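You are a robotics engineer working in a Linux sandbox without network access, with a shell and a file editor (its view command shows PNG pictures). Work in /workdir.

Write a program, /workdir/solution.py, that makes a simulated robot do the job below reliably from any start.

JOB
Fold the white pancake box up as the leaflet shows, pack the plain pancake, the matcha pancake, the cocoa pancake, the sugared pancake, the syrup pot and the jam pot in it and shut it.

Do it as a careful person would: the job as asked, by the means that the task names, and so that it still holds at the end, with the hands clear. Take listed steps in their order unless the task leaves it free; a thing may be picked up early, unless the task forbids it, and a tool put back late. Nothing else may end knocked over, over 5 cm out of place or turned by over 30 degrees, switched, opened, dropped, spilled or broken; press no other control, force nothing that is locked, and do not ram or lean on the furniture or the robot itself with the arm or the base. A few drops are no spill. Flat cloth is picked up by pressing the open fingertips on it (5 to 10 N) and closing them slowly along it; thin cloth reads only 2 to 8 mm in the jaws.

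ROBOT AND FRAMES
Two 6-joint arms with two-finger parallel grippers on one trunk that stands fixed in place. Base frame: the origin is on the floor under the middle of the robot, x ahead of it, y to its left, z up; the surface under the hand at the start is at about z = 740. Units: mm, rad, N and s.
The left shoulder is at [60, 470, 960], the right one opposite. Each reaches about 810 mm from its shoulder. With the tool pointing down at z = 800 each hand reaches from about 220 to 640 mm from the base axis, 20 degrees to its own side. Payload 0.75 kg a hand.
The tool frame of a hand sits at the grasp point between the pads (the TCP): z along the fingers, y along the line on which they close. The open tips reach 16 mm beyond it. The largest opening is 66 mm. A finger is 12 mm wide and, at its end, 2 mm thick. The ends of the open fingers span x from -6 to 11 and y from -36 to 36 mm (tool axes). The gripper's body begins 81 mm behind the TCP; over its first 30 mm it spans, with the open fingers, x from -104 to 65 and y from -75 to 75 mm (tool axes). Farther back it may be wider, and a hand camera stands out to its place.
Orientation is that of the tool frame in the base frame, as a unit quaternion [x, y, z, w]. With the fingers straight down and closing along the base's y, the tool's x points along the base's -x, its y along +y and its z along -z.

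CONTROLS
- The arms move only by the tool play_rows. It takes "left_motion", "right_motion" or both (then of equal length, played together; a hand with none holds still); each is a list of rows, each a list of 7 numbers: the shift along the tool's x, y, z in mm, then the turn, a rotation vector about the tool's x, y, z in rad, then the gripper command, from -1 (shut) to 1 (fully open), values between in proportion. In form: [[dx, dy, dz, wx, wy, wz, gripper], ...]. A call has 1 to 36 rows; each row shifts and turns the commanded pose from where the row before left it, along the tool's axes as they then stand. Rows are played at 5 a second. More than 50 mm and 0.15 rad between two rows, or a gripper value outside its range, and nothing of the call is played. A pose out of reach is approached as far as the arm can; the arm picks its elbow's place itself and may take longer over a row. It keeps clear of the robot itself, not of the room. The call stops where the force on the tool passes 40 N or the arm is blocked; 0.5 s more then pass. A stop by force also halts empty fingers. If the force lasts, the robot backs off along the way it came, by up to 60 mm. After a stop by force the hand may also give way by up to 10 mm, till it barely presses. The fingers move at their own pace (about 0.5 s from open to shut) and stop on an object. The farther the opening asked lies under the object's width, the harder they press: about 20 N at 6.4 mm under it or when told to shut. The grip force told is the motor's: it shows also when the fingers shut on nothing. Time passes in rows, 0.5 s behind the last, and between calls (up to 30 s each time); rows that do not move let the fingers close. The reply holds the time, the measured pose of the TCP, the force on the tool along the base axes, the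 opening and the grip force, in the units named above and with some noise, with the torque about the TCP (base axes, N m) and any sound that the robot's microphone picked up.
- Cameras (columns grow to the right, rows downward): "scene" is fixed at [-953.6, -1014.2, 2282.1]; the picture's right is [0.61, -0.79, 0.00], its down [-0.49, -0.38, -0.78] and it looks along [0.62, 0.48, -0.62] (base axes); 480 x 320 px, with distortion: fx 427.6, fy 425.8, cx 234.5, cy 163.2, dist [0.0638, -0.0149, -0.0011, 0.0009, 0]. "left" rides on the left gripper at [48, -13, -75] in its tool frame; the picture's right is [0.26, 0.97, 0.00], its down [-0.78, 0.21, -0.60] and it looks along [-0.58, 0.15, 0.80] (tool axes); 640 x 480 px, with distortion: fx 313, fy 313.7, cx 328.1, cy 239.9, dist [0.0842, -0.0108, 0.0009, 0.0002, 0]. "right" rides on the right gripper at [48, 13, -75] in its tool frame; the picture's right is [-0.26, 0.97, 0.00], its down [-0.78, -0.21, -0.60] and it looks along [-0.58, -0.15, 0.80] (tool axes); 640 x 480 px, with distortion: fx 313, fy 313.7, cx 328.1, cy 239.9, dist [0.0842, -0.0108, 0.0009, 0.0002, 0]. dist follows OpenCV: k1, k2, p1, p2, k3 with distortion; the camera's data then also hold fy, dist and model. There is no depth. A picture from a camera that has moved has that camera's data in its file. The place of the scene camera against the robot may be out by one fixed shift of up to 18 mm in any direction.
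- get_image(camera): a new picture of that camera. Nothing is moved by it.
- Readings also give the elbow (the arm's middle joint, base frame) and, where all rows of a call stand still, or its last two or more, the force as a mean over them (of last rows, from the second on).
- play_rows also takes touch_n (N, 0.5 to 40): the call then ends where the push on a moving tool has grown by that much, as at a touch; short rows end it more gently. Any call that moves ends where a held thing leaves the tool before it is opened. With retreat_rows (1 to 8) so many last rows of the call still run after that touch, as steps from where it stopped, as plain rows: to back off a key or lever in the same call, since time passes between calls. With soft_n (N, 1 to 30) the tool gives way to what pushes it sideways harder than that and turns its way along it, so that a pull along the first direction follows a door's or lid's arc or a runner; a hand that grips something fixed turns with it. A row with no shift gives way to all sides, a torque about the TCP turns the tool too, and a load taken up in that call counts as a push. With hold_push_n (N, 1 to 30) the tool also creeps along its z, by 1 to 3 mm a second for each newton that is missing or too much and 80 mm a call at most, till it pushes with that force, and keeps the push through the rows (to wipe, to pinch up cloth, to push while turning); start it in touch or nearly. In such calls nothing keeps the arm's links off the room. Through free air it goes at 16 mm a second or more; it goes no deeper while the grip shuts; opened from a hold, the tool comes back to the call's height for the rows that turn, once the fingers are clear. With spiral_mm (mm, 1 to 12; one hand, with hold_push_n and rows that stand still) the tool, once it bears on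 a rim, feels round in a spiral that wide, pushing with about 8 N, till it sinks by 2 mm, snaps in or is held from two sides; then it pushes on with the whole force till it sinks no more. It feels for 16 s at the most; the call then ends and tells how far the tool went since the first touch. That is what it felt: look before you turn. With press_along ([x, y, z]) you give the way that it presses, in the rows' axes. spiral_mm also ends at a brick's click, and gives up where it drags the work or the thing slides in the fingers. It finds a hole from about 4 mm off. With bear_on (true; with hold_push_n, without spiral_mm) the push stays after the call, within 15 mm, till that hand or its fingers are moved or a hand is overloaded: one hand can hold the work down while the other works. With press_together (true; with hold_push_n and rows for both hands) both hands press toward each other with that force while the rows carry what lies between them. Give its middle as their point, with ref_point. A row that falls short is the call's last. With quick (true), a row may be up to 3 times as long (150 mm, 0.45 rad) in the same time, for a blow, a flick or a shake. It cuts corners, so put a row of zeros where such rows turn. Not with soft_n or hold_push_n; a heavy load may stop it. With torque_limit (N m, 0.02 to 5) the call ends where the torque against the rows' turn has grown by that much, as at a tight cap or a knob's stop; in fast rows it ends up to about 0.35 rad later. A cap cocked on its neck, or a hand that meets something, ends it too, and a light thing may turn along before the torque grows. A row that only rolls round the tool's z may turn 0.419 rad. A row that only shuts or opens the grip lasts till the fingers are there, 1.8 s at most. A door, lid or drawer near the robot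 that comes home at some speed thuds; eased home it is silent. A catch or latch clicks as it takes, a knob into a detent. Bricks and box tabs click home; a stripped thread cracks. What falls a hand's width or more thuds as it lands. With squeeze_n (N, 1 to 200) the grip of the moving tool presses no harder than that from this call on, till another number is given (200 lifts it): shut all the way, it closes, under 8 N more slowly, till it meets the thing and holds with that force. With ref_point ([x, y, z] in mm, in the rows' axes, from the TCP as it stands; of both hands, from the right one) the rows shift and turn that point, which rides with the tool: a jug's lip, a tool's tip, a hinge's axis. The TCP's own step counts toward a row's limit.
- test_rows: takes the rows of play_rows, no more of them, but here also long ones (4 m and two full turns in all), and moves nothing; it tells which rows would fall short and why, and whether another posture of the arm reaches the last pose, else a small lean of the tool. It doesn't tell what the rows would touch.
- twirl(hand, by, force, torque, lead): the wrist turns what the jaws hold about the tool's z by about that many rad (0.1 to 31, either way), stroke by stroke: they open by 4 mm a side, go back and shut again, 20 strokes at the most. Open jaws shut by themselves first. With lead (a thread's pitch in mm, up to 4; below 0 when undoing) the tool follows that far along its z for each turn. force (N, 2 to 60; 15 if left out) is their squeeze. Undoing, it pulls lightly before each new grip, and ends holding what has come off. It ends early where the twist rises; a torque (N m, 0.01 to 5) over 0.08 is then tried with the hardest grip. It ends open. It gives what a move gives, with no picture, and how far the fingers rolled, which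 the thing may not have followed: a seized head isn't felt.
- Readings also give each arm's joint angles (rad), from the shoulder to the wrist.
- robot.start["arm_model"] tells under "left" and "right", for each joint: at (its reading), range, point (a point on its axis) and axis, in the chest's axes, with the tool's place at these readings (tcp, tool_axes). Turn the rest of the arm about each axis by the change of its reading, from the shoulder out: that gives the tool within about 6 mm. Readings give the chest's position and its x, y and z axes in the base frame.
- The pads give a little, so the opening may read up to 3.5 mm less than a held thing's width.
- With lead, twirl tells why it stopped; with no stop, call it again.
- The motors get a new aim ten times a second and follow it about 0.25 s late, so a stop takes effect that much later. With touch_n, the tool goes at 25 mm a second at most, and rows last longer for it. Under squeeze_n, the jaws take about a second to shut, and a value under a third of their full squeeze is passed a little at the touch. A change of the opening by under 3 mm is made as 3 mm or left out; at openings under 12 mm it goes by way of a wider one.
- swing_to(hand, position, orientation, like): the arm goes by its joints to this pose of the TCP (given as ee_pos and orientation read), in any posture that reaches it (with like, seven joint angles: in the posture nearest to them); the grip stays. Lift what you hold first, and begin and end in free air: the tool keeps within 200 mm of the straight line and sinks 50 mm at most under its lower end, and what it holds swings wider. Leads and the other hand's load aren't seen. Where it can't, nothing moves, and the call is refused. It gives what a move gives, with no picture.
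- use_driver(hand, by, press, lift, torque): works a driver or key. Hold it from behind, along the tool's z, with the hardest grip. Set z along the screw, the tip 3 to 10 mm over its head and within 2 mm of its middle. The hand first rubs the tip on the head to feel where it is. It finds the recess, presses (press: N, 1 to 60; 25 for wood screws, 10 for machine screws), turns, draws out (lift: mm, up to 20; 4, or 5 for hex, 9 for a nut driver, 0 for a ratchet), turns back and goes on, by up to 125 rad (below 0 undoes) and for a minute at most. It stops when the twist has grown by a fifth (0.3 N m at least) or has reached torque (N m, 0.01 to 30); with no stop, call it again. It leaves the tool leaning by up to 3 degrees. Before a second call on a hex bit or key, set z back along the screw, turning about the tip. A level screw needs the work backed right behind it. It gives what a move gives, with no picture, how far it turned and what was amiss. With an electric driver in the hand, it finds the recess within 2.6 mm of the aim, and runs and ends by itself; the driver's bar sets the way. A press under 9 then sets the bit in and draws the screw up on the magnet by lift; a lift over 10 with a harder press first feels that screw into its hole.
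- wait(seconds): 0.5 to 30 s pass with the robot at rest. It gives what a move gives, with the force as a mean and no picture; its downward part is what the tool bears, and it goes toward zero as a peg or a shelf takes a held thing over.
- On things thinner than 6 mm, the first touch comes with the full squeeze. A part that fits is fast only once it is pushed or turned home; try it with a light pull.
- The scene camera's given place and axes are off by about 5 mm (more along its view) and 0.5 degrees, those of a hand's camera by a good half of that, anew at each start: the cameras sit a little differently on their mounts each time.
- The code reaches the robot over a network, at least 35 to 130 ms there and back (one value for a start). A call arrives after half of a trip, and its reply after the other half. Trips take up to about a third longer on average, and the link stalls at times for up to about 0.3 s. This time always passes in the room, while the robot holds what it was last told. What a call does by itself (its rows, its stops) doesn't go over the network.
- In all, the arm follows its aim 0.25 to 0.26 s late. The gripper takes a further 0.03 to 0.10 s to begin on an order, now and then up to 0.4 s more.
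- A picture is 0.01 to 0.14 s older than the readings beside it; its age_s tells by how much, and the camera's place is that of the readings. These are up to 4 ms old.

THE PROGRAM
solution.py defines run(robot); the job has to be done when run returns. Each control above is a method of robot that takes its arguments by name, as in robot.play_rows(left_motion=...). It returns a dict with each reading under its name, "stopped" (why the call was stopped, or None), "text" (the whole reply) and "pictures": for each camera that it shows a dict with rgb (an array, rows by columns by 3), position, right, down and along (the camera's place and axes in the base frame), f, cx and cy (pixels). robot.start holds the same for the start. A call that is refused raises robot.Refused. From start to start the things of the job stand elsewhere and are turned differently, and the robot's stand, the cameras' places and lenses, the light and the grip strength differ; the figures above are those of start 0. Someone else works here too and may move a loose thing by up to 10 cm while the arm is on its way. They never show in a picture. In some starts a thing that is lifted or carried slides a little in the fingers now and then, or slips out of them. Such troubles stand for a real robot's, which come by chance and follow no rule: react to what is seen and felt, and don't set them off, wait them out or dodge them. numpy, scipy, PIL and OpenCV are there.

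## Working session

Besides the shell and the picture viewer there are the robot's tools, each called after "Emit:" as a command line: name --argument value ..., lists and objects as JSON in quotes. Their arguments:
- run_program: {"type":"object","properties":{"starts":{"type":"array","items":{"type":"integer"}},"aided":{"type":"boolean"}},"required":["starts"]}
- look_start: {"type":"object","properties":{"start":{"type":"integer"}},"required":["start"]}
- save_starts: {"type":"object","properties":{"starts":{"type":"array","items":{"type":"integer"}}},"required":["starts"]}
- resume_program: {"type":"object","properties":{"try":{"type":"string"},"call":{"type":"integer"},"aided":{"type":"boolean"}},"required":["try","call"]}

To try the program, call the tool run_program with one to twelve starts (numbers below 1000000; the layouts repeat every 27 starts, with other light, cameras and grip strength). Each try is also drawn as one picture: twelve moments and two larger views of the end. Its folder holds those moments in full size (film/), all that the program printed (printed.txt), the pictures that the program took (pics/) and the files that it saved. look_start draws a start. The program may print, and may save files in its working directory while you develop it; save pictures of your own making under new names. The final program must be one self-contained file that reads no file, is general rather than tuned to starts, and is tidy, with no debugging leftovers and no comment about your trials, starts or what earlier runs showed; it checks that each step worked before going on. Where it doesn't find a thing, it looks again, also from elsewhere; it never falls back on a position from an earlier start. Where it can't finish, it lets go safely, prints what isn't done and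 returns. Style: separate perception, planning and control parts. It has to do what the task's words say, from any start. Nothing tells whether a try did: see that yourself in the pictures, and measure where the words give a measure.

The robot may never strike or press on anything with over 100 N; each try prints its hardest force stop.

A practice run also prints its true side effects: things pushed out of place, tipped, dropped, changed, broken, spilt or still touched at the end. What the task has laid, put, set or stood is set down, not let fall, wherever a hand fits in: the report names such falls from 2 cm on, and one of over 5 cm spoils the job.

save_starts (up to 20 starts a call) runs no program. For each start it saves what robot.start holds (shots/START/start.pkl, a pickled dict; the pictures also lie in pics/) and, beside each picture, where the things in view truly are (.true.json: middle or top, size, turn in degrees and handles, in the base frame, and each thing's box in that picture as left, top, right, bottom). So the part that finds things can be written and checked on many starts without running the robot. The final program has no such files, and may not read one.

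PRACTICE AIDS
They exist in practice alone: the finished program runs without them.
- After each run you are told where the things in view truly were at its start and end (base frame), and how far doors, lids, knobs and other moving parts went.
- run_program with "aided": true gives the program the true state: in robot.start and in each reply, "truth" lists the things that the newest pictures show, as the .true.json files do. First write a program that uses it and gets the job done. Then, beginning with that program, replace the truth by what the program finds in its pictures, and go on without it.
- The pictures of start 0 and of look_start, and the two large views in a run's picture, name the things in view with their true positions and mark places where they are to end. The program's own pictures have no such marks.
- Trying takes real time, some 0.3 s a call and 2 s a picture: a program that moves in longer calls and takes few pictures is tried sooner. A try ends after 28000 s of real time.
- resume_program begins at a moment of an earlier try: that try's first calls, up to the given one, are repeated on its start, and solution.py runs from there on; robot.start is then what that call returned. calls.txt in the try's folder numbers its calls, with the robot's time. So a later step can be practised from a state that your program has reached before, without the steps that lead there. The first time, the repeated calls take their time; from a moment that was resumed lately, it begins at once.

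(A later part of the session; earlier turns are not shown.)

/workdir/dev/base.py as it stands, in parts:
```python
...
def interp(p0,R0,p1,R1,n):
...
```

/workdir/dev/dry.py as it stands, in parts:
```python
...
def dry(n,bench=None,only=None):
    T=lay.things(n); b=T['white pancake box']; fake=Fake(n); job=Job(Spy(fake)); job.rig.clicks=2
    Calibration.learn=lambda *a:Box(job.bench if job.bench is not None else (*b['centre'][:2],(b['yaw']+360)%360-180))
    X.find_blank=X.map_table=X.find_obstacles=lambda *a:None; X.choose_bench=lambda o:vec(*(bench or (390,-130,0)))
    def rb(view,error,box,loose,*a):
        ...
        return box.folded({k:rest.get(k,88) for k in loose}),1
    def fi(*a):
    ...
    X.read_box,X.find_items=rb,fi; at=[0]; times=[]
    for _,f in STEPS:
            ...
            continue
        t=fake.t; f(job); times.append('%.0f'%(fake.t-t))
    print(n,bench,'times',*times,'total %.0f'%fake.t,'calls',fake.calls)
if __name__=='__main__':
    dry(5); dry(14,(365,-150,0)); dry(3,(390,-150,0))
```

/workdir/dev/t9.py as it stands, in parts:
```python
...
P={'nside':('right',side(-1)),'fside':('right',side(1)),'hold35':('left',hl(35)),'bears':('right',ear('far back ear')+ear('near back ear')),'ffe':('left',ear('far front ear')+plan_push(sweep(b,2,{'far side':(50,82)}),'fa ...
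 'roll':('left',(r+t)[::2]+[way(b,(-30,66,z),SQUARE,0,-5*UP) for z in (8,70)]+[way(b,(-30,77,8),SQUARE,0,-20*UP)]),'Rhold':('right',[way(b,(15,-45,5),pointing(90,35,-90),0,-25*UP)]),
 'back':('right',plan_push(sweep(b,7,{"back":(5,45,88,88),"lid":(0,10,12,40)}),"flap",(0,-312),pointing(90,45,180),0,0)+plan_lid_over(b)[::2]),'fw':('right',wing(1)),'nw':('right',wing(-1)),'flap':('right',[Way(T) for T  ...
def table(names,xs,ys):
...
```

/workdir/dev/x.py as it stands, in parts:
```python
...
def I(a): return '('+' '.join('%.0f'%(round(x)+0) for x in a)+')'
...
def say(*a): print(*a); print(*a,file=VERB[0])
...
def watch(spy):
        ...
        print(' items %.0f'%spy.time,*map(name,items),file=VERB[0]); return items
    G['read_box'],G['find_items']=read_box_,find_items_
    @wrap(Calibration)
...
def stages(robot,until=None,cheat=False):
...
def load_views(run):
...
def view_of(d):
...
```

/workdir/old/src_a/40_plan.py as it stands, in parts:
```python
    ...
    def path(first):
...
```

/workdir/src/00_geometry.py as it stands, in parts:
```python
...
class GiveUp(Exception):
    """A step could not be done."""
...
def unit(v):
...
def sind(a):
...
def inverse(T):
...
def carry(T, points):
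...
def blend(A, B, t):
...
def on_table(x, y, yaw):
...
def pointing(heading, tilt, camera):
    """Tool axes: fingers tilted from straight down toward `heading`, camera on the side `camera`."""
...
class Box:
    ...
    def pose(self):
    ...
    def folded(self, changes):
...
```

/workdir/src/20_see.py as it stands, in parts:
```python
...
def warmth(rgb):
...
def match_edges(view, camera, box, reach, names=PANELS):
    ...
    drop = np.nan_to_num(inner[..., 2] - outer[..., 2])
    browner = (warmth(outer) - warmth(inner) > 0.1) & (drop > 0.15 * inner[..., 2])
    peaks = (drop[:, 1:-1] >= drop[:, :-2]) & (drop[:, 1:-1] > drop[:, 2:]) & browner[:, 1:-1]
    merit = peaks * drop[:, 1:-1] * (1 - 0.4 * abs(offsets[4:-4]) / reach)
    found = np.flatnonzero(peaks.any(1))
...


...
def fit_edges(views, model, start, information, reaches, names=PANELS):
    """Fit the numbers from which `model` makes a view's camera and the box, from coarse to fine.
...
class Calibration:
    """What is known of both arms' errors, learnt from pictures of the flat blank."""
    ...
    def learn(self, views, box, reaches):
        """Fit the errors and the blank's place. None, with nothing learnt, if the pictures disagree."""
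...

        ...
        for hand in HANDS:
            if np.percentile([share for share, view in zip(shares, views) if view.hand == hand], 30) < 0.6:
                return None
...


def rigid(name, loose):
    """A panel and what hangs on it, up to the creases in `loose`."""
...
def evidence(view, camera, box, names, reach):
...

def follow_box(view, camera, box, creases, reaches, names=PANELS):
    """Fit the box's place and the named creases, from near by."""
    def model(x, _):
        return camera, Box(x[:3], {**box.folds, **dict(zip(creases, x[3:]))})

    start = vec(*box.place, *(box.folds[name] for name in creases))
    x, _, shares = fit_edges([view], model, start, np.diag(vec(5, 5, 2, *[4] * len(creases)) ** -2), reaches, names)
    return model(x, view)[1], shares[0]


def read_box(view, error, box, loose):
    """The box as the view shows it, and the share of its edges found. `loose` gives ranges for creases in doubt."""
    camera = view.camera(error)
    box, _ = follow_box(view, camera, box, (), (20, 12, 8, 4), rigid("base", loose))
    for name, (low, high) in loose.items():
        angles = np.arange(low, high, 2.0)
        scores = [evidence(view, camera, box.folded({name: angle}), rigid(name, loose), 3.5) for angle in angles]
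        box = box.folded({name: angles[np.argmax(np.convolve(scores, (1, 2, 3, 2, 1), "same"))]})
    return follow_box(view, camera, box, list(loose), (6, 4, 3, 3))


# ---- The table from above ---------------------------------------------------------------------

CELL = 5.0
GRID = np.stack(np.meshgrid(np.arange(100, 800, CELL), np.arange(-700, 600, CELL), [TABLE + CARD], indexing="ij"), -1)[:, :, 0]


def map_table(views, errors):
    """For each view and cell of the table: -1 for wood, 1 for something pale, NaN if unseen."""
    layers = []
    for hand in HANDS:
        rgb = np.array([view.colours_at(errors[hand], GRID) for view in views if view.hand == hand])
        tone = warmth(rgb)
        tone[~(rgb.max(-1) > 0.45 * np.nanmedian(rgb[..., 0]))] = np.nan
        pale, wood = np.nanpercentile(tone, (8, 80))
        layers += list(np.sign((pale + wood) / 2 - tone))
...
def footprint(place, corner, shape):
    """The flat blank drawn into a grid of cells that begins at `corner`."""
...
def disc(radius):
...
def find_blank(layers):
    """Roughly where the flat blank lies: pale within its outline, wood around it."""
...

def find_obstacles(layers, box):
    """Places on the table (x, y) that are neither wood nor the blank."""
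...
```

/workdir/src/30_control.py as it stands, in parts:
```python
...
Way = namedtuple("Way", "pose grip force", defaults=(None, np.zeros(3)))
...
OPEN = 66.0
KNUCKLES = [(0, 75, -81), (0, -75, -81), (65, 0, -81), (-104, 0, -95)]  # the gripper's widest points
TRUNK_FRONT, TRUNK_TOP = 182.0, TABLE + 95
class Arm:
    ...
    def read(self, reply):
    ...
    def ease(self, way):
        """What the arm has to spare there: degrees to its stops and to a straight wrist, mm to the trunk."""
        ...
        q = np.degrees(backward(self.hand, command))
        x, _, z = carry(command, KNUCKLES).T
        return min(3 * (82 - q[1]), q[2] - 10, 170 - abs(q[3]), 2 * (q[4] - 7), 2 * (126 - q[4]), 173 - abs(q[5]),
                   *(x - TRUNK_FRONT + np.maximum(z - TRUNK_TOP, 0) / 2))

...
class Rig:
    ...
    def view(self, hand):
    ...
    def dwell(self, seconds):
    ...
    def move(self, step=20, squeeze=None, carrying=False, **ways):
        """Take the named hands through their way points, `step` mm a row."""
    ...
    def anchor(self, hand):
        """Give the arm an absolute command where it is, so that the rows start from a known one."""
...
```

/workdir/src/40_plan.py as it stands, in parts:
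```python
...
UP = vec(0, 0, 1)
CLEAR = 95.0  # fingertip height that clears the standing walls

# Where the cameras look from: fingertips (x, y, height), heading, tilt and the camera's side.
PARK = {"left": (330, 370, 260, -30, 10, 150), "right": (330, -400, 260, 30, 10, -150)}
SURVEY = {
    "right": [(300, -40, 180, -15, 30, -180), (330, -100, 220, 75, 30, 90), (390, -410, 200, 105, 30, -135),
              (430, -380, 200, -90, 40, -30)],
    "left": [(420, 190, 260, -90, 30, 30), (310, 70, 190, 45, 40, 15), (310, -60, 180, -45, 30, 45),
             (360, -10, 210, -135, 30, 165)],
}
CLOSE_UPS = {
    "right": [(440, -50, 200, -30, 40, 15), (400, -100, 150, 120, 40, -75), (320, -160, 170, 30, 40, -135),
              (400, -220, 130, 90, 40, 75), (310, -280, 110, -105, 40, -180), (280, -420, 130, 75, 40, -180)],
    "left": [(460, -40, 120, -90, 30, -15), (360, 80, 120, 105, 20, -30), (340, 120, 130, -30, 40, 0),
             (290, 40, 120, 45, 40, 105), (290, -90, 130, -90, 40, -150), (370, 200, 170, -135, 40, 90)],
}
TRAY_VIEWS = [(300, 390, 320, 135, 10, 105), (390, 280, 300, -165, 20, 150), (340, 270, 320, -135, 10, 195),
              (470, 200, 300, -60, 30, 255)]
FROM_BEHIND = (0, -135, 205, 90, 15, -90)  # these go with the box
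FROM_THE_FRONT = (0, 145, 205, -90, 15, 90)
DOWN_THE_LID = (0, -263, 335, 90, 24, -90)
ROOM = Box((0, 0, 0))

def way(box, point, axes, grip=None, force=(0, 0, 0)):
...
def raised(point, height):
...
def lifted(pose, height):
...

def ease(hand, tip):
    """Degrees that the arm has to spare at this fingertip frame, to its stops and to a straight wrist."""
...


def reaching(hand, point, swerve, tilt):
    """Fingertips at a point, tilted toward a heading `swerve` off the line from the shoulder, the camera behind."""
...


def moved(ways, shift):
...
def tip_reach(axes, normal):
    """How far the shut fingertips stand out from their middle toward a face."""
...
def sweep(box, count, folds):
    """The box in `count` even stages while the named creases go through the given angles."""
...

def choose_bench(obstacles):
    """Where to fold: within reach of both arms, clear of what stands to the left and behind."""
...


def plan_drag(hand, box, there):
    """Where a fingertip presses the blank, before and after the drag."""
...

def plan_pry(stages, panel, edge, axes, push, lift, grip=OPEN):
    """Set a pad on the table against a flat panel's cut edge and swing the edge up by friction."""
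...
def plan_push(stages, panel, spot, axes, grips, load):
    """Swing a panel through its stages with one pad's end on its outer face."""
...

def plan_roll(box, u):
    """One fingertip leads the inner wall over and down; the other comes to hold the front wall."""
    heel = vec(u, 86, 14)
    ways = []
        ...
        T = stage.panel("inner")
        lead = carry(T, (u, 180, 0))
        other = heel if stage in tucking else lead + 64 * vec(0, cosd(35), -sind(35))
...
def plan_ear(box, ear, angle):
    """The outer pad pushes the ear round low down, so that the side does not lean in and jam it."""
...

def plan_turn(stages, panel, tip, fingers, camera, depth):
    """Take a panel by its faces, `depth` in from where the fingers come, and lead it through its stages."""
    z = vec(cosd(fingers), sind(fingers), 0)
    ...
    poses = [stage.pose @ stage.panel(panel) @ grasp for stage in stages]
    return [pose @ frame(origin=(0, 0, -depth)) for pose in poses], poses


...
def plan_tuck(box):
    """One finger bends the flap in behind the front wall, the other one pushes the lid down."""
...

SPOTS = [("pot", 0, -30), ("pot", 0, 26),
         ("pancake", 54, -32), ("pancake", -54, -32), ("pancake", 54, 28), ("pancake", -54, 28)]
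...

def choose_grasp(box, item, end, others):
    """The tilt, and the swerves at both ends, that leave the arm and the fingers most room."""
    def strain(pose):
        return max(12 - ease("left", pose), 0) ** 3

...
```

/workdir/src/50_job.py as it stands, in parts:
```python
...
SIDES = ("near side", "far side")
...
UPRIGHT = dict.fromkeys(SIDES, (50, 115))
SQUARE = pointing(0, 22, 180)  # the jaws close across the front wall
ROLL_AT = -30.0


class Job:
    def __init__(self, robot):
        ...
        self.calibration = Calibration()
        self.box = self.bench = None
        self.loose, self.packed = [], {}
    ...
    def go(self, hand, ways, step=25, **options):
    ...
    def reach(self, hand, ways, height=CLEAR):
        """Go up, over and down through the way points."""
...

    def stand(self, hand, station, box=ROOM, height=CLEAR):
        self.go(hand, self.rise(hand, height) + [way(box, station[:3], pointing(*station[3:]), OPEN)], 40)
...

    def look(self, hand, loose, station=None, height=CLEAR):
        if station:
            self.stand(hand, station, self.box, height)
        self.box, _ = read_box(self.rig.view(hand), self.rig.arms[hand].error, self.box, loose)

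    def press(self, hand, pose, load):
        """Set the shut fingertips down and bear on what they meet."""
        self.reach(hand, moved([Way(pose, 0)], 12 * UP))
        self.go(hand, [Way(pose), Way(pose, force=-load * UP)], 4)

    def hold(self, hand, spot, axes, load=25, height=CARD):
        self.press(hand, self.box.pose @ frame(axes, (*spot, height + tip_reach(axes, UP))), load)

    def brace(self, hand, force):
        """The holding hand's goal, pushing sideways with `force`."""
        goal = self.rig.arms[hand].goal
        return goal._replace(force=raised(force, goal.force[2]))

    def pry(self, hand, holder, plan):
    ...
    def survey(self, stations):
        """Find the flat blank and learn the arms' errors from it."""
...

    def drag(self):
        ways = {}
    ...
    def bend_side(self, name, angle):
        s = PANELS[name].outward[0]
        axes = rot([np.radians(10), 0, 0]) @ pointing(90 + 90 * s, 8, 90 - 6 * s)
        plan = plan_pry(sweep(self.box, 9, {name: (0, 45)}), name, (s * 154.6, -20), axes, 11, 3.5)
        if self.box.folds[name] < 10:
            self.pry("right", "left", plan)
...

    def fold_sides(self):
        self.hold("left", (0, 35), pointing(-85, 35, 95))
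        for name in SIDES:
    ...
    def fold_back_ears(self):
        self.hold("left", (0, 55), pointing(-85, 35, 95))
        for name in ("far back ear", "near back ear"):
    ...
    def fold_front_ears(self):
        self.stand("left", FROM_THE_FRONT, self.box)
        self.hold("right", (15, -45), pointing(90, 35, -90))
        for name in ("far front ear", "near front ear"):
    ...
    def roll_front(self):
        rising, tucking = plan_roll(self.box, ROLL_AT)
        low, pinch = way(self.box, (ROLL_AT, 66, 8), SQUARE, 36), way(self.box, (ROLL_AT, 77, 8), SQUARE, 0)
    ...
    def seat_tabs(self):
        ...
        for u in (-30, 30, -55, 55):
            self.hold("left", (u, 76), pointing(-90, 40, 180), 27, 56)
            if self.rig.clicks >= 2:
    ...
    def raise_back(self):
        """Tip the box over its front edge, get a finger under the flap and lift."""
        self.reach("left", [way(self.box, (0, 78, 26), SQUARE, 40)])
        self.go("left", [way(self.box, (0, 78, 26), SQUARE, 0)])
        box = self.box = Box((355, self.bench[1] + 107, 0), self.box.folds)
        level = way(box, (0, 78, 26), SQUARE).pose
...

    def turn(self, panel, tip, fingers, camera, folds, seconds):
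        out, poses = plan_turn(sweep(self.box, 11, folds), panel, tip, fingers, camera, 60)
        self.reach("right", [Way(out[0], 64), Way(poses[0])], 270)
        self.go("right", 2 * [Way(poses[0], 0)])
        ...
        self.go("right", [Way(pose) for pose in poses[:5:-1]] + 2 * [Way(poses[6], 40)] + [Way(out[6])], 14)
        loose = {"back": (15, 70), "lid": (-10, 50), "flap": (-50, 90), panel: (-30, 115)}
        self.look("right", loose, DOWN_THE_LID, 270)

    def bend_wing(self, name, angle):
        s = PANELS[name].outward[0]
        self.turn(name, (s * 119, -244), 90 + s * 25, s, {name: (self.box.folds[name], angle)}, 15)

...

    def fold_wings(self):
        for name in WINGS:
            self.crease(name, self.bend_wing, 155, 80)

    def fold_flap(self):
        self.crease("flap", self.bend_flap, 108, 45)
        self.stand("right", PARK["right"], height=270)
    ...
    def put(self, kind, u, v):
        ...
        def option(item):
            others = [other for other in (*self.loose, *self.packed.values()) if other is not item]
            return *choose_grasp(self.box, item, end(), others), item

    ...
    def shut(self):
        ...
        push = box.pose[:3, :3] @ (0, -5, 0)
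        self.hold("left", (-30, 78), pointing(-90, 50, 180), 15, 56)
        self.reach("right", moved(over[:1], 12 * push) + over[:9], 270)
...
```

```bash
cd /workdir; python3 - <<'E'
p='src/30_control.py'; s=open(p).read()
s=s.replace('''        x, _, z = carry(command, KNUCKLES).T
''','''        x, _, z = np.maximum(carry(command, KNUCKLES) - (0, 0, TRUNK_TOP), 0).T
''').replace('*(x - TRUNK_FRONT + np.maximum(z - TRUNK_TOP, 0) / 2))','*(x - TRUNK_FRONT + z / 2 + z**2 / 300))')
open(p,'w').write(s)

p='src/20_see.py'; s=open(p).read()
s=s.replace('''    browner = (warmth(outer) - warmth(inner) > 0.1) & (drop > 0.15 * inner[..., 2])
    peaks = (drop[:, 1:-1] >= drop[:, :-2]) & (drop[:, 1:-1] > drop[:, 2:]) & browner[:, 1:-1]
''','''    clear = drop > np.where(warmth(outer) - warmth(inner) > 0.1, 0.15, 0.24 if reach < 9 else 1) * inner[..., 2]
    peaks = (drop[:, 1:-1] >= drop[:, :-2]) & (drop[:, 1:-1] > drop[:, 2:]) & clear[:, 1:-1]
''').replace('30) < 0.6:','30) < 0.5:')
a=s.index('def follow_box'); b=s.index('# ---- The table from above')
s=s[:a]+'''def follow_box(view, camera, box, creases, reaches, names=PANELS):
    """Fit the box's place and the named creases, from near by."""
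    def model(x, _):
        return camera, Box(x[:3], {**box.folds, **dict(zip(creases, x[3:]))})

    start = vec(*box.place, *(box.folds[name] for name in creases))
    spread = vec(1, 1, 0.4, *[2] * len(creases)) * reaches[0] / 3
    x, _, shares = fit_edges([view], model, start, np.diag(spread**-2), reaches, names)
    return model(x, view)[1], shares[0]


def read_box(view, error, box, loose):
    """The box as the view shows it, and the share of its edges found. `loose` gives ranges for creases in doubt."""
    camera = view.camera(error)
    box, _ = follow_box(view, camera, box, (), (20, 12, 8, 4), rigid("base", loose))
    for name, (low, high) in loose.items():
        angles = np.arange(low, high, 2.0)
        scores = [evidence(view, camera, box.folded({name: angle}), rigid(name, loose), 3.5) for angle in angles]
        box = box.folded({name: angles[np.argmax(np.convolve(scores, (1, 2, 3, 2, 1), "same"))]})
    return follow_box(view, camera, box, list(loose), (6, 4, 3, 3))


def seek_box(view, error, box, loose):
    """As read_box, for a box that may lie a hand's breadth off."""
    def best(boxes, reach, count):
        return sorted(boxes, key=lambda b: -evidence(view, camera, b, names, reach))[:count]

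    camera, names = view.camera(error), rigid("base", loose)
    steps = np.arange(-100, 101, 25)
    boxes = [Box(box.place + (dx, dy, turn), box.folds) for dx in steps for dy in steps for turn in (-14, 0, 14)]
    boxes = [follow_box(view, camera, b, (), (50, 35, 24, 14, 8), names)[0] for b in best(boxes, 28, 16)]
    return read_box(view, error, best(boxes, 4, 1)[0], loose)


'''+s[b:]
a=s.index('def find_obstacles')
s=s[:a]+'''def find_room(layers, box):
    """The table's near edge (x), and the places on it (x, y) that are neither wood nor the blank."""
    bare = cv2.dilate(footprint(box.place, GRID[0, 0, :2], GRID.shape[:2]), disc(2)) == 0
    wood = bare & ((layers < 0).sum(0) > 0.4 * np.isfinite(layers).sum(0))
    other = bare & ~wood & (layers > 0).any(0)
    edge = GRID[np.argmax(np.convolve(wood.sum(1) > np.maximum(other.sum(1), 25), np.ones(6), "valid") > 5), 0, 0]
    taken = cv2.morphologyEx(np.uint8(other & (GRID[..., 0] > edge + 25)), cv2.MORPH_OPEN, disc(2))
    return Room(edge, GRID[taken > 0][:, :2])
'''
s=s.replace('CELL = 5.0\n','Room = namedtuple("Room", "edge obstacles")\nCELL = 5.0\n')
open(p,'w').write(s)
E
cd dev; cat > t7.py <<'E'
from t6 import *
rng=np.random.default_rng(0)
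for run in sys.argv[1:]:
    D=load_views(run); V=[view_of(d) for d in D[:20]]; c=Calibration(); R=(60,45,30,20,12,8,5,3,3); b=c.learn(V[:8],find_blank(map_table(V[:8],c.errors)),R)
    r=find_room(map_table(V[:8],c.errors),b); x,y=r.obstacles.T; print(run,b.place,I(c.shares*10),'edge',r.edge,'leaf',x[y<30].min(),'tray',y[x<520].min())
    if len(V)<20: continue
    b=c.learn(V[8:],find_blank(map_table(V[8:],c.errors)),R); print(' ',b and b.place,I(c.shares*10)); out=[]
    for v in V[8:20:2]:
        t=time.time(); g,s=seek_box(v,c.errors[v.hand],Box(b.place+rng.uniform(-1,1,3)*(70,70,15)),{}); out.append(I(g.place-b.place)+'%.1f'%s)
        g,s=read_box(v,c.errors[v.hand],Box(b.place+rng.uniform(-1,1,3)*(30,30,8)),{}); out.append(I(g.place-b.place)+'%.1f |'%s)
    print(' ',*out,'%.0fs'%(time.time()-t))
E
python3 -W ignore t7.py 052_start0 052_start8 052_start26 052_start14 055_start16; python3 - <<'E'
from t9 import *
table(['fw','nw'],(390,370,350,330),(-30,30))
K=np.array([carry(w.pose@inverse(TIP),KNUCKLES+[(0,0,-200)]) for w in P['fw'][1]]); print(K.reshape(-1,3)[np.argsort(-K[...,0].ravel())[:6]].round())
E
```

```text
052_start0 [355.6 -33.4  17.8] (9 9 7 10 9 10 10 10) edge 205.0 leaf 590.0 tray 195.0
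  [ 389.7 -122.     6.1] (10 10 10 9 10 9 10 10 10 10 10 10)
  (0 0 0)1.0 (-30 10 7)0.1 | (0 0 0)1.0 (0 0 0)1.0 | (0 0 0)1.0 (0 0 0)1.0 | (0 0 0)1.0 (0 0 0)1.0 | (0 0 0)1.0 (30 4 3)0.2 | (0 0 0)1.0 (0 0 0)1.0 | 2s
052_start8 [ 462.5 -160.2   10.7] (10 9 9 10 9 10 10 10) edge 300.0 leaf 685.0 tray 230.0
  [ 397.2 -150.     3.9] (8 10 10 8 8 10 9 9 9 10 9 7)
  (0 0 0)0.8 (0 0 0)0.8 | (0 0 0)1.0 (0 0 0)1.0 | (0 0 0)0.8 (-16 16 -7)0.0 | (0 0 0)0.9 (21 -3 -4)0.3 | (0 0 0)0.9 (0 0 0)0.9 | (0 0 0)1.0 (-15 5 8)0.1 | 2s
052_start26 [ 426.6 -190.8  -37.7] (10 9 10 7 9 10 8 10) edge 205.0 leaf 670.0 tray 145.0
  [ 413.3 -129.7  -11.3] (10 10 10 10 10 10 10 10 10 10 10 10)
  (0 0 0)1.0 (0 0 0)1.0 | (0 0 0)1.0 (0 0 0)1.0 | (0 0 0)1.0 (28 -6 3)0.1 | (0 0 0)1.0 (13 26 5)0.2 | (0 0 0)1.0 (0 0 0)1.0 | (0 0 0)1.0 (0 0 0)1.0 | 2s
052_start14 [ 441.  -137.9   34.1] (10 10 10 10 10 10 10 10) edge 210.0 leaf 645.0 tray 85.0
  [ 420.1 -134.2   18. ] (10 10 10 10 10 10 10 10 10 10 10 10)
  (0 0 0)1.0 (-25 15 -10)0.1 | (0 0 0)1.0 (0 0 0)1.0 | (0 0 0)1.0 (0 0 0)1.0 | (0 0 0)1.0 (0 0 0)1.0 | (0 0 0)1.0 (0 0 0)1.0 | (0 0 0)1.0 (0 0 0)1.0 | 2s
055_start16 [ 338.8 -123.   -13.4] (10 9 10 10 10 10 9 10) edge 155.0 leaf 595.0 tray 160.0
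      fw      | nw      (-30, 30)
390    11 -10 |  -8   3
370    26  14 |  -9  -8
350    29  27 | -30 -28
330    26  32 | -50 -48
[[ 289. -238.  961.]
 [ 263. -209.  915.]
 [ 240. -137.  961.]
 [ 239. -312. 1079.]
 [ 213. -283. 1033.]
 [ 197. -232. 1065.]]
```

```bash
cd /workdir; python3 - <<'E'
p='src/30_control.py'; s=open(p).read()
s=s.replace('z**2 / 300','z**2 / 60'); open(p,'w').write(s)

p='src/40_plan.py'; s=open(p).read()
a=s.index('def ease(hand, tip):'); b=s.index('def reaching(')
s=s[:a]+s[b:]
a=s.index('def choose_bench('); b=s.index('def plan_pry(')
s=s[:a]+'''def plan_drag(arm, box, there):
    """Where a fingertip presses the blank, before and after a drag; far from the other one, to turn it."""
    def ends(u, v, tilt):
        return [reaching(arm.hand, carry(b.pose, (u, v, CARD + 4.9 * sind(tilt))), swerve, tilt) for b in (box, there)]

    def merit(poses):
        return min(20, *(arm.ease(Way(lifted(T, height))) for T in poses for height in (0, CLEAR)),
                   *(145 - abs(T[0, 3] - b.place[0]) for T, b in zip(poses, (box, there))))

    swerve, rows = (-20, (170, 115)) if arm.hand == "left" else (20, (-308, -265, -200))
    return max((ends(u, v, tilt) for v in rows for u in (0, -60, 60) for tilt in (15, 25, 0, 35)), key=merit)


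def plan_hold(box, spot, axes, load=25, height=CARD):
    return way(box, (*spot, height + tip_reach(axes, UP)), axes, 0, -load * UP)


'''+s[b:]
s=s.replace('''def plan_roll(box, u):
    """One fingertip leads the inner wall over and down; the other comes to hold the front wall."""
    heel = vec(u, 86, 14)''','''def plan_side(box, side, angle):
    s = PANELS[side].outward[0]
    axes = rot([np.radians(10), 0, 0]) @ pointing(90 + 90 * s, 8, 90 - 6 * s)
    grips = np.interp(range(10), (3, 6), (OPEN, 28))
    return (plan_pry(sweep(box, 9, {side: (0, 45)}), side, (s * 154.6, -20), axes, 11, 3.5),
            plan_push(sweep(box, 10, {side: (5, angle)}), side, (s * 145, -20), axes, grips, 4))


def plan_righting(box, side):
    """Push a side that leans out back up."""
    s = PANELS[side].outward[0]
    axes = pointing(-95, 35, 90) if s < 0 else pointing(-70, 45, 110)
    return plan_push(sweep(box, 4, {side: (50, 82)}), side, (s * 144, 60), axes, 0, 1)


def plan_roll(box):
    """One fingertip leads the inner wall over and down; the other comes to hold the front wall."""
    heel = vec(ROLL_AT, 86, 14)''').replace('lead = carry(T, (u, 180, 0))','lead = carry(T, (ROLL_AT, 180, 0))')
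s=s.replace('''standing walls
''','''standing walls
ROLL_AT = -30.0  # where along the front wall the left hand works
SQUARE = pointing(0, 22, 180)  # the jaws close across the front wall
HOLDING = {"left": pointing(-85, 35, 95), "right": pointing(90, 35, -90)}
''',1).replace('ROOM = Box','ORIGIN = Box')
s=s.replace('''SPOTS = [("pot", 0, -30)''','''# A stage of the work: the hardest way points of each hand, and the rectangles (half width, front) it takes up.
Work = namedtuple("Work", "left right space")


def side_work(box):
    right = [w for ear in ("near back ear", "far back ear") for w in plan_ear(box, ear, 155)[::11]]
    for side in ("near side", "far side"):
        (reach, land, _, _), _ = plan_side(box, side, 155)
        right += [reach[0], land]
    return Work([plan_hold(box, (0, 35), HOLDING["left"])], right, [(160, 140), (100, 190)])


def front_work(box):
    left = [w for ear in ("near front ear", "far front ear") for w in plan_ear(box, ear, 155)[1::5]]
    left += [plan_righting(box, side)[0] for side in ("near side", "far side")]
    left += [plan_roll(box)[1][-1], way(box, (ROLL_AT, 66, 70), SQUARE), way(box, (ROLL_AT, 66, 3), SQUARE)]
    return Work(left, [], [(150, 130), (100, 186), (45, 212)])


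def lid_work(box):
    _, lower, press = plan_tuck(box)
    wings = [plan_wing(box.folded({"back": 40, "lid": 18}), wing, 155) for wing in ("near wing", "far wing")]
    return Work([lower[0], press[0]], [Way(T) for out, poses in wings for T in (out[0], poses[0], poses[-1])],
                [(190, -50), (105, 92)])


def spare(arms, room, work, place):
    """The least margin that a stage has at a place: to the arms' limits, other things and the table's edge."""
    shift = on_table(*place) @ inverse(ORIGIN.pose)
    u, v, _ = carry(inverse(shift), np.pad(room.obstacles, ((0, 0), (0, 1)))).T
    gaps = [np.max([abs(u) - half, v - front, -340 - v], 0).min(initial=99) for half, front in work.space]
    eases = [arms[hand].ease(w._replace(pose=shift @ w.pose)) for hand in HANDS for w in getattr(work, hand)]
    return min(*gaps, *eases, place[0] - room.edge - 60)


def choose_place(arms, room, work, usual):
    places = [vec(usual[0] + dx, usual[1] + dy, 0) for dx in range(-32, 33, 8) for dy in range(-32, 33, 8)]
    places.sort(key=lambda place: np.linalg.norm(place[:2] - usual))
    return max(places, key=lambda place: min(20, spare(arms, room, work, place)))


SPOTS = [("pot", 0, -30)''')
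s=s.replace('''def plan_turn(stages, panel, tip, fingers, camera, depth):
    """Take a panel by its faces, `depth` in from where the fingers come, and lead it through its stages."""''','''def plan_turn(stages, panel, tip, fingers, camera):
    """Take a panel by its faces and lead it through its stages: the frames short of it, and on it."""''').replace('(0, 0, -depth)) for pose in poses], poses\n','''(0, 0, -60)) for pose in poses], poses


def plan_wing(box, wing, angle):
    s = PANELS[wing].outward[0]
    return plan_turn(sweep(box, 11, {wing: (box.folds[wing], angle)}), wing, (s * 119, -244), 90 + s * 25, s)


def plan_flap(box, flap, angle):
    back = box.folds["back"]
    return plan_turn(sweep(box, 11, {flap: (box.folds[flap], angle), "back": (back, back - 5)}), flap, (0, -303), 60, 1)
''')
s=s.replace('def choose_grasp(box, item','def choose_grasp(arm, box, item').replace('max(12 - ease("left", pose), 0)','max(15 - arm.ease(Way(pose)), 0)')
open(p,'w').write(s)

p='src/50_job.py'; s=open(p).read()
s=s.replace('''SQUARE = pointing(0, 22, 180)  # the jaws close across the front wall
ROLL_AT = -30.0
''','').replace('box=ROOM','box=ORIGIN').replace('self.box = self.bench = None','self.box = self.room = None')
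a=s.index('    def look('); b=s.index('    def brace(')
s=s[:a]+'''    def look(self, hand, loose, station=None, height=CLEAR):
        if station:
            self.stand(hand, station, self.box, height)
        view, error = self.rig.view(hand), self.rig.arms[hand].error
        for method in (read_box, seek_box):
            box, share = method(view, error, self.box, loose)
            if share > 0.45:
                self.box = box
                return
        raise GiveUp("the box is not to be made out")

    def hold(self, hand, press):
        """Set the shut fingertips down and bear on what they meet."""
        self.reach(hand, moved([Way(press.pose, 0)], 12 * UP))
        self.go(hand, [Way(press.pose), press], 4)

'''+s[b:]
a=s.index('    def drag('); b=s.index('    def fold_sides(')
s=s[:a]+'''    def drag(self, place):
        there, paths = Box(place, self.box.folds), {}
        for hand, arm in self.rig.arms.items():
            start, end = plan_drag(arm, self.box, there)
            self.hold(hand, Way(start, 0, -12 * UP))
            felt = UP * np.clip((arm.tip - start)[2, 3], -6, 6)
            force = 5 * unit(end[:3, 3] - start[:3, 3] + 1e-6) - 12 * UP
            paths[hand] = moved([Way(blend(start, end, t), 0, force) for t in np.linspace(0, 1, 20)], felt)
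        self.rig.move(**paths)
        for _ in range(2):
            self.rig.move(**{hand: moved([arm.goal], raised((paths[hand][-1].pose - arm.tip)[:3, 3], 0))
                             for hand, arm in self.rig.arms.items()})
        self.rig.move(**{hand: [Way(path[-1].pose), Way(lifted(path[-1].pose, CLEAR))] for hand, path in paths.items()})
        self.box = there
        self.look("right", {}, FROM_BEHIND)

    def bring(self, work, usual):
        """Drag the box to where the hands can do a stage of the work."""
        place = choose_place(self.rig.arms, self.room, work, usual)
        best = spare(self.rig.arms, self.room, work, place)
        for attempt in range(5):
            enough = min(best / 2, best - 4) - 1.5 * attempt
            if abs(self.box.place[2]) < 8 and spare(self.rig.arms, self.room, work, self.box.place) > enough:
                return
            self.drag(place)
        raise GiveUp("the box does not come within reach")

    def lay_out(self):
        for hand in HANDS:
            self.rig.anchor(hand)
        self.stand("left", PARK["left"])
        views = self.survey({**SURVEY, "left": SURVEY["left"] + TRAY_VIEWS[1:3]})
        self.room = find_room(map_table(views, self.calibration.errors), self.box)
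        self.bring(side_work(ORIGIN), (410, -135))
        self.stand("left", PARK["left"])
        self.survey(CLOSE_UPS)

    # ---- Sides and ears ----

    def bend_side(self, name, angle):
        plan, ways = plan_side(self.box, name, angle)
        if self.box.folds[name] < 10:
            self.pry("right", "left", plan)
        else:
            self.reach("right", plan[0])
        self.go("right", plan[0][-1:] + ways, 10)
        self.rig.dwell(20)
        self.go("right", [Way(w.pose) for w in ways[:2:-1]], 15)
        self.look("right", dict.fromkeys(SIDES, (-4, 115)), FROM_BEHIND)

'''+s[b:]
s=s.replace('''        self.hold("left", (0, 35), pointing(-85, 35, 95))''','''        self.bring(side_work(ORIGIN), (410, -135))
        self.hold("left", plan_hold(self.box, (0, 35), HOLDING["left"]))''')
s=s.replace('self.hold("left", (0, 55), pointing(-85, 35, 95))','self.hold("left", plan_hold(self.box, (0, 55), HOLDING["left"]))')
s=s.replace('''        s = PANELS[name].outward[0]
        axes = pointing(-95, 35, 90) if s < 0 else pointing(-70, 45, 110)
        ways = plan_push(sweep(self.box, 4, {name: (50, 82)}), name, (s * 144, 60), axes, 0, 1)
''','''        ways = plan_righting(self.box, name)
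''')
s=s.replace('''        self.stand("left", FROM_THE_FRONT, self.box)
        self.hold("right", (15, -45), pointing(90, 35, -90))''','''        self.bring(front_work(ORIGIN), (390, -120))
        self.stand("left", FROM_THE_FRONT, self.box)
        self.hold("right", plan_hold(self.box, (15, -45), HOLDING["right"]))''')
s=s.replace('plan_roll(self.box, ROLL_AT)','plan_roll(self.box)')
s=s.replace('self.hold("left", (u, 76), pointing(-90, 40, 180), 27, 56)','self.hold("left", plan_hold(self.box, (u, 76), pointing(-90, 40, 180), 27, 56))')
s=s.replace('self.hold("left", (-30, 78), pointing(-90, 50, 180), 15, 56)','self.hold("left", plan_hold(box, (-30, 78), pointing(-90, 50, 180), 15, 56))')
s=s.replace('Box((355, self.bench[1] + 107, 0), self.box.folds)','Box(choose_place(self.rig.arms, self.room, lid_work(ORIGIN), (360, -20)), self.box.folds)')
s=s.replace('(0, 78, 26)','(-15, 78, 26)')
s=s.replace('''    def turn(self, panel, tip, fingers, camera, folds, seconds):
        out, poses = plan_turn(sweep(self.box, 11, folds), panel, tip, fingers, camera, 60)
''','''    def turn(self, name, angle):
        plan, seconds = (plan_flap, 0.5) if name == "flap" else (plan_wing, 15)
        out, poses = plan(self.box, name, angle)
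''').replace('panel: (-30, 115)}','name: (-30, 115)}')
a=s.index('    def bend_wing('); b=s.index('    def fold_wings(')
s=s[:a]+s[b:]
s=s.replace('self.bend_wing','self.turn').replace('self.bend_flap','self.turn').replace('choose_grasp(self.box','choose_grasp(self.rig.arms["left"], self.box')
open(p,'w').write(s)

p='dev/dry.py'; s=open(p).read()
s=s.replace("Box(job.bench if job.bench is not None else (*b['centre'][:2],(b['yaw']+360)%360-180))","job.box or Box((*b['centre'][:2],(b['yaw']+360)%360-180))")
s=s.replace("X.find_blank=X.map_table=X.find_obstacles=lambda *a:None; X.choose_bench=lambda o:vec(*(bench or (390,-130,0)))","X.find_blank=X.map_table=lambda *a:None; X.find_room=lambda *a:Room(bench[0],np.array([(bench[1],-200),(400,bench[2])]))")
s=s.replace("dry(5); dry(14,(365,-150,0)); dry(3,(390,-150,0))","dry(0,(205,590,190)); dry(14,(210,645,75)); dry(8,(305,685,200)); dry(26,(205,670,140))").replace('d<30','d<4')
s=s.replace("times.append('%.0f'%(fake.t-t))","times.append(I(job.box.place[:2]))").replace("*times","*dict.fromkeys(times)")
open(p,'w').write(s)
p='dev/x.py'; s=open(p).read()
s=s.replace("    G['read_box'],G['find_items']=read_box_,find_items_","""    cp=choose_place
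    def choose_place_(arms,room,work,usual):
        p=cp(arms,room,work,usual); say(' place',I(p),'spare %.0f'%spare(arms,room,work,p),'edge',room.edge); return p
    G['read_box'],G['find_items'],G['choose_place']=read_box_,find_items_,choose_place_""")
open(p,'w').write(s)
E
cd dev; python3 dry.py; cat > ../solution.py <<'E'
import sys; sys.path.insert(0,'/workdir/dev')
import x
def run(robot): x.stages(robot,cheat=True)
E
```

```text
   hands 3 apart pry:71
   hands 3 apart bend_side:148
   hands 4 apart raise_back:251
   ~ turn:261 right j2 1 j3 87 j4 22 j5 9..81 j6 65
   ~ turn:262 right j2 1 j3 127 j4 11 j5 9..9 j6 64
   ~ turn:263 right j2 54 j3 72 j4 52 j5 9..108 j6 80
0 (205, 590, 190) times (418 -135) (390 -112) (336 12) total 905 calls 290
   hands 3 apart pry:71
   hands 3 apart bend_side:148
14 (210, 645, 75) times (418 -135) (366 -152) (328 -36) total 907 calls 290
   hands 3 apart pry:71
   hands 3 apart bend_side:148
   hands 4 apart raise_back:251
   ~ turn:261 right j2 72 j3 0 j4 43 j5 83..121 j6 68
   ~ turn:261 right j2 8 j3 80 j4 85 j5 9..83 j6 97
   ~ turn:262 right j2 6 j3 134 j4 85 j5 9..9 j6 28
   ~ turn:263 right j2 30 j3 92 j4 85 j5 9..68 j6 56
8 (305, 685, 200) times (418 -135) (390 -112) (376 12) total 906 calls 290
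   hands 3 apart pry:71
   hands 4 apart bend_side:148
   hands 4 apart raise_back:251
   ~ turn:261 right j2 1 j3 87 j4 22 j5 9..81 j6 65
   ~ turn:262 right j2 1 j3 127 j4 11 j5 9..9 j6 64
   ~ turn:263 right j2 54 j3 72 j4 52 j5 9..108 j6 80
26 (205, 670, 140) times (418 -135) (390 -112) (336 12) total 898 calls 289
```

```bash
cd /workdir; python3 - <<'E'
p='src/40_plan.py'; s=open(p).read()
s=s.replace('''    return Work([lower[0], press[0]], [Way(T) for out, poses in wings for T in (out[0], poses[0], poses[-1])],
                [(190, -50), (105, 92)])''','''    right = [Way(T) for out, poses in wings for T in (lifted(out[0], 270), out[0], poses[0], poses[-1])]
    return Work([lower[0], press[0]], right, [(190, -50), (105, 92)])''').replace('min(20, spare(arms','min(14, spare(arms')
open(p,'w').write(s)
E
cd dev; python3 dry.py | grep -v hands
```

```text
   ~ turn:261 right j2 -1 j3 89 j4 22 j5 9..83 j6 69
   ~ turn:262 right j2 -2 j3 130 j4 9 j5 9..9 j6 41
   ~ turn:263 right j2 51 j3 79 j4 52 j5 9..105 j6 77
0 (205, 590, 190) times (418 -135) (390 -120) (336 -12) total 906 calls 290
14 (210, 645, 75) times (418 -135) (366 -152) (328 -36) total 907 calls 290
   ~ turn:261 right j2 72 j3 0 j4 43 j5 83..121 j6 68
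   ~ turn:261 right j2 8 j3 80 j4 85 j5 9..83 j6 97
   ~ turn:262 right j2 6 j3 134 j4 85 j5 9..9 j6 28
   ~ turn:263 right j2 30 j3 92 j4 85 j5 9..68 j6 56
8 (305, 685, 200) times (418 -135) (390 -120) (376 12) total 906 calls 290
   ~ turn:261 right j2 -1 j3 89 j4 22 j5 9..83 j6 69
   ~ turn:262 right j2 -2 j3 130 j4 9 j5 9..9 j6 41
   ~ turn:263 right j2 51 j3 79 j4 52 j5 9..105 j6 77
26 (205, 670, 140) times (418 -135) (390 -120) (336 -12) total 908 calls 291
```

Emit:
run_program --starts '[0,14,8]' --aided true

```text
start 0: the program ran to its end; ended at 465 s after 141 calls; force stops 1, the hardest at 40 N; side effects: pancake box is still touched; pancake box front is still touched; pancake box inner is still touched; picture: runs/056_start0/film.png
truly, at the start (base frame, mm): white pancake box middle [356.0, -38.0, 741.0], turned -163.0 degrees; plain pancake middle [477.0, 241.0, 756.0], turned -104.0 degrees; white pancake box inside top [356.0, -40.0, 743.0], turned -163.0 degrees; matcha pancake middle [498.0, 325.0, 756.0], turned -24.0 degrees; cocoa pancake middle [390.0, 262.0, 756.0], turned 56.0 degrees; sugared pancake middle [410.0, 346.0, 756.0], turned 136.0 degrees; syrup pot middle [302.0, 284.0, 756.0], turned 76.0 degrees; jam pot middle [323.0, 367.0, 756.0], turned 76.0 degrees; steel tray middle [398.0, 305.0, 746.0], turned 76.0 degrees; white pancake box front wall middle [324.0, 66.0, 741.0], turned to -0.0 degrees (shut 90.0, open 0.0); white pancake box right side middle [233.0, -76.0, 741.0], turned to 0.0 degrees (shut 90.0, open 0.0); white pancake box wall top middle [315.0, 94.0, 741.0], turned to -0.0 degrees (shut 90.0, open 0.0); white pancake box inner wall middle [306.0, 122.0, 741.0], turned to -0.0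 degrees (shut 90.0, open 0.0); white pancake box back wall middle [388.0, -141.0, 741.0], turned to -0.0 degrees (shut 90.0, open 0.0); white pancake box right back ear middle [265.0, -178.0, 741.0], turned to 0.0 degrees (shut 90.0, open 0.0); white pancake box left front ear middle [447.0, 103.0, 741.0], turned to -0.0 degrees (shut 90.0, open 0.0)
truly, at the end (base frame, mm): white pancake box middle [411.0, -129.0, 741.0], turned -177.0 degrees; plain pancake middle [477.0, 241.0, 756.0], turned -104.0 degrees; white pancake box inside top [411.0, -131.0, 743.0], turned -177.0 degrees; matcha pancake middle [498.0, 325.0, 756.0], turned -24.0 degrees; cocoa pancake middle [390.0, 262.0, 756.0], turned 56.0 degrees; sugared pancake middle [410.0, 346.0, 756.0], turned 136.0 degrees; syrup pot middle [302.0, 284.0, 756.0], turned 76.0 degrees; jam pot middle [323.0, 367.0, 756.0], turned 76.0 degrees; white pancake box inner wall middle [408.0, -80.0, 802.0], turned to 67.0 degrees (shut 90.0, open 0.0); white pancake box wall top middle [407.0, -52.0, 798.0], turned to 15.4 degrees (shut 90.0, open 0.0); white pancake box front wall middle [407.0, -49.0, 768.0], turned to 94.1 degrees (shut 90.0, open 0.0); white pancake box back wall middle [416.0, -237.0, 742.0], turned to 0.1 degrees (shut 90.0, open 0.0); white pancake box right front ear middle [326.0, -71.0, 772.0], turned to 123.7 degrees (shut 90.0, open 0.0); white pancake box left back ear middle [494.0, -204.0, 774.0], turned to 89.2 degrees (shut 90.0, open 0.0); white pancake box right back ear middle [338.0, -212.0, 773.0], turned to 88.1 degrees (shut 90.0, open 0.0); white pancake box left side middle [518.0, -124.0, 767.0], turned to 76.7 degrees (shut 90.0, open 0.0)
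truly, parts that move: white pancake box front wall turns from 90 (shut) to 0 (open) degrees: -0 at the start, -0 to 95 on the way, 94.1 at the end; white pancake box right side turns from 90 (shut) to 0 (open) degrees: 0 at the start, 0 to 139.2 on the way, 83.1 at the end; white pancake box wall top turns from 90 (shut) to 0 (open) degrees: -0 at the start, -0 to 15.6 on the way, 15.4 at the end; white pancake box inner wall turns from 90 (shut) to 0 (open) degrees: -0 at the start, -0 to 67 on the way, 67 at the end; white pancake box back wall turns from 90 (shut) to 0 (open) degrees: -0 at the start, -0 to 0.2 on the way, 0.1 at the end; white pancake box right back ear turns from 90 (shut) to 0 (open) degrees: 0 at the start, -9.5 to 147.8 on the way, 88.1 at the end; white pancake box left front ear turns from 90 (shut) to 0 (open) degrees: -0 at the start, -6.1 to 148.3 on the way, 88.5 at the end; white pancake box left side turns from 90 (shut) to 0 (open) degrees: 0 at the start, 0 to 137.6 on the way, 76.7 at the end

start 14: the program ran to its end; ended at 562 s after 181 calls; force stops 1, the hardest at 40 N; side effects: pancake box is still touched; pancake box front is still touched; pancake box inner is still touched; picture: runs/056_start14/film.png
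truly, at the start (base frame, mm): white pancake box middle [434.0, -145.0, 741.0], turned -147.0 degrees; plain pancake middle [494.0, 310.0, 756.0], turned -21.0 degrees; white pancake box inside top [435.0, -146.0, 743.0], turned -147.0 degrees; matcha pancake middle [414.0, 341.0, 756.0], turned 58.0 degrees; cocoa pancake middle [461.0, 226.0, 756.0], turned 139.0 degrees; sugared pancake middle [381.0, 258.0, 756.0], turned -141.0 degrees; syrup pot middle [428.0, 142.0, 756.0], turned 159.0 degrees; jam pot middle [348.0, 174.0, 756.0], turned 159.0 degrees; white pancake box inner wall middle [342.0, -5.0, 741.0], turned to -0.0 degrees (shut 90.0, open 0.0); white pancake box wall top middle [358.0, -29.0, 741.0], turned to -0.0 degrees (shut 90.0, open 0.0); white pancake box front wall middle [375.0, -54.0, 741.0], turned to -0.0 degrees (shut 90.0, open 0.0); steel tray middle [420.0, 240.0, 746.0], turned 159.0 degrees; white pancake box left front ear middle [482.0, 16.0, 741.0], turned to -0.0 degrees (shut 90.0, open 0.0); white pancake box right front ear middle [268.0, -126.0, 741.0], turned to -0.0 degrees (shut 90.0, open 0.0); white pancake box left side middle [541.0, -74.0, 741.0], turned to 0.0 degrees (shut 90.0, open 0.0); white pancake box right side middle [327.0, -215.0, 741.0], turned to 0.0 degrees (shut 90.0, open 0.0)
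truly, at the end (base frame, mm): white pancake box middle [375.0, -149.0, 741.0], turned 179.0 degrees; plain pancake middle [494.0, 310.0, 756.0], turned -21.0 degrees; matcha pancake middle [414.0, 342.0, 756.0], turned 59.0 degrees; cocoa pancake middle [461.0, 226.0, 756.0], turned 139.0 degrees; sugared pancake middle [381.0, 258.0, 756.0], turned -141.0 degrees; syrup pot middle [428.0, 143.0, 756.0], turned 159.0 degrees; white pancake box inner wall middle [376.0, -100.0, 802.0], turned to 65.2 degrees (shut 90.0, open 0.0); white pancake box wall top middle [376.0, -73.0, 798.0], turned to 17.4 degrees (shut 90.0, open 0.0); white pancake box front wall middle [376.0, -70.0, 768.0], turned to 94.5 degrees (shut 90.0, open 0.0); white pancake box back wall middle [374.0, -257.0, 742.0], turned to 0.1 degrees (shut 90.0, open 0.0); white pancake box right front ear middle [295.0, -83.0, 773.0], turned to 117.6 degrees (shut 90.0, open 0.0); white pancake box left back ear middle [453.0, -229.0, 774.0], turned to 89.3 degrees (shut 90.0, open 0.0); white pancake box right back ear middle [296.0, -227.0, 773.0], turned to 88.6 degrees (shut 90.0, open 0.0); white pancake box left side middle [483.0, -151.0, 767.0], turned to 76.6 degrees (shut 90.0, open 0.0); white pancake box right side middle [268.0, -148.0, 768.0], turned to 78.1 degrees (shut 90.0, open 0.0); white pancake box left front ear middle [458.0, -84.0, 774.0], turned to 113.4 degrees (shut 90.0, open 0.0)
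truly, parts that move: white pancake box inner wall turns from 90 (shut) to 0 (open) degrees: -0 at the start, -0 to 66.5 on the way, 65.2 at the end; white pancake box wall top turns from 90 (shut) to 0 (open) degrees: -0 at the start, -0.1 to 20 on the way, 17.4 at the end; white pancake box front wall turns from 90 (shut) to 0 (open) degrees: -0 at the start, -0 to 95.6 on the way, 94.5 at the end; white pancake box left front ear turns from 90 (shut) to 0 (open) degrees: -0 at the start, -6.2 to 147 on the way, 113.4 at the end; white pancake box right front ear turns from 90 (shut) to 0 (open) degrees: -0 at the start, -10.6 to 148.3 on the way, 117.6 at the end; white pancake box left side turns from 90 (shut) to 0 (open) degrees: 0 at the start, 0 to 137.6 on the way, 76.6 at the end; white pancake box right side turns from 90 (shut) to 0 (open) degrees: 0 at the start, 0 to 139.8 on the way, 78.1 at the end; white pancake box right back ear turns from 90 (shut) to 0 (open) degrees: 0 at the start, -10.6 to 148.7 on the way, 88.6 at the end

start 8: the program ran to its end; ended at 491 s after 150 calls; force stops 1, the hardest at 48 N; side effects: pancake box is still touched; pancake box inner is still touched; picture: runs/056_start8/film.png
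truly, at the start (base frame, mm): white pancake box middle [459.0, -165.0, 741.0], turned -170.0 degrees; plain pancake middle [581.0, 218.0, 756.0], turned -111.0 degrees; white pancake box inside top [460.0, -167.0, 743.0], turned -170.0 degrees; matcha pancake middle [612.0, 298.0, 756.0], turned -31.0 degrees; cocoa pancake middle [497.0, 251.0, 756.0], turned 49.0 degrees; sugared pancake middle [528.0, 331.0, 756.0], turned 129.0 degrees; syrup pot middle [413.0, 283.0, 756.0], turned 69.0 degrees; jam pot middle [444.0, 364.0, 756.0], turned 69.0 degrees; steel tray middle [511.0, 292.0, 746.0], turned 69.0 degrees; white pancake box right front ear middle [315.0, -81.0, 741.0], turned to -0.0 degrees (shut 90.0, open 0.0); white pancake box right side middle [333.0, -187.0, 741.0], turned to 0.0 degrees (shut 90.0, open 0.0); white pancake box wall top middle [436.0, -29.0, 741.0], turned to -0.0 degrees (shut 90.0, open 0.0); white pancake box inner wall middle [431.0, 0.0, 741.0], turned to -0.0 degrees (shut 90.0, open 0.0); white pancake box front wall middle [441.0, -59.0, 741.0], turned to -0.0 degrees (shut 90.0, open 0.0); white pancake box right back ear middle [352.0, -293.0, 741.0], turned to 0.0 degrees (shut 90.0, open 0.0); white pancake box left front ear middle [567.0, -37.0, 741.0], turned to -0.0 degrees (shut 90.0, open 0.0)
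truly, at the end (base frame, mm): white pancake box middle [391.0, -124.0, 741.0], turned 180.0 degrees; plain pancake middle [581.0, 218.0, 756.0], turned -111.0 degrees; matcha pancake middle [612.0, 298.0, 756.0], turned -31.0 degrees; cocoa pancake middle [497.0, 251.0, 756.0], turned 49.0 degrees; sugared pancake middle [528.0, 331.0, 756.0], turned 129.0 degrees; white pancake box wall top middle [391.0, -48.0, 798.0], turned to 18.1 degrees (shut 90.0, open 0.0); white pancake box inner wall middle [391.0, -75.0, 805.0], turned to 59.1 degrees (shut 90.0, open 0.0); white pancake box front wall middle [391.0, -44.0, 768.0], turned to 94.2 degrees (shut 90.0, open 0.0); white pancake box back wall middle [391.0, -232.0, 742.0], turned to 0.2 degrees (shut 90.0, open 0.0); white pancake box right front ear middle [310.0, -62.0, 772.0], turned to 123.0 degrees (shut 90.0, open 0.0); white pancake box left back ear middle [471.0, -204.0, 774.0], turned to 87.8 degrees (shut 90.0, open 0.0); white pancake box right back ear middle [314.0, -203.0, 772.0], turned to 88.9 degrees (shut 90.0, open 0.0); white pancake box left side middle [499.0, -124.0, 767.0], turned to 75.6 degrees (shut 90.0, open 0.0); white pancake box right side middle [285.0, -124.0, 768.0], turned to 80.5 degrees (shut 90.0, open 0.0); white pancake box left front ear middle [473.0, -56.0, 774.0], turned to 108.6 degrees (shut 90.0, open 0.0); white pancake box lid middle [390.0, -335.0, 742.0], turned to -0.2 degrees (shut 90.0, open 0.0)
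truly, parts that move: white pancake box right front ear turns from 90 (shut) to 0 (open) degrees: -0 at the start, -8.3 to 147.6 on the way, 123 at the end; white pancake box right side turns from 90 (shut) to 0 (open) degrees: 0 at the start, 0 to 138.7 on the way, 80.5 at the end; white pancake box wall top turns from 90 (shut) to 0 (open) degrees: -0 at the start, -0.1 to 18.1 on the way, 18.1 at the end; white pancake box inner wall turns from 90 (shut) to 0 (open) degrees: -0 at the start, -0 to 59.1 on the way, 59.1 at the end; white pancake box front wall turns from 90 (shut) to 0 (open) degrees: -0 at the start, -0 to 94.8 on the way, 94.2 at the end; white pancake box right back ear turns from 90 (shut) to 0 (open) degrees: 0 at the start, -8.3 to 149.1 on the way, 88.9 at the end; white pancake box left front ear turns from 90 (shut) to 0 (open) degrees: -0 at the start, -8.4 to 149.2 on the way, 108.6 at the end; white pancake box back wall turns from 90 (shut) to 0 (open) degrees: -0 at the start, -0 to 0.2 on the way, 0.2 at the end
```

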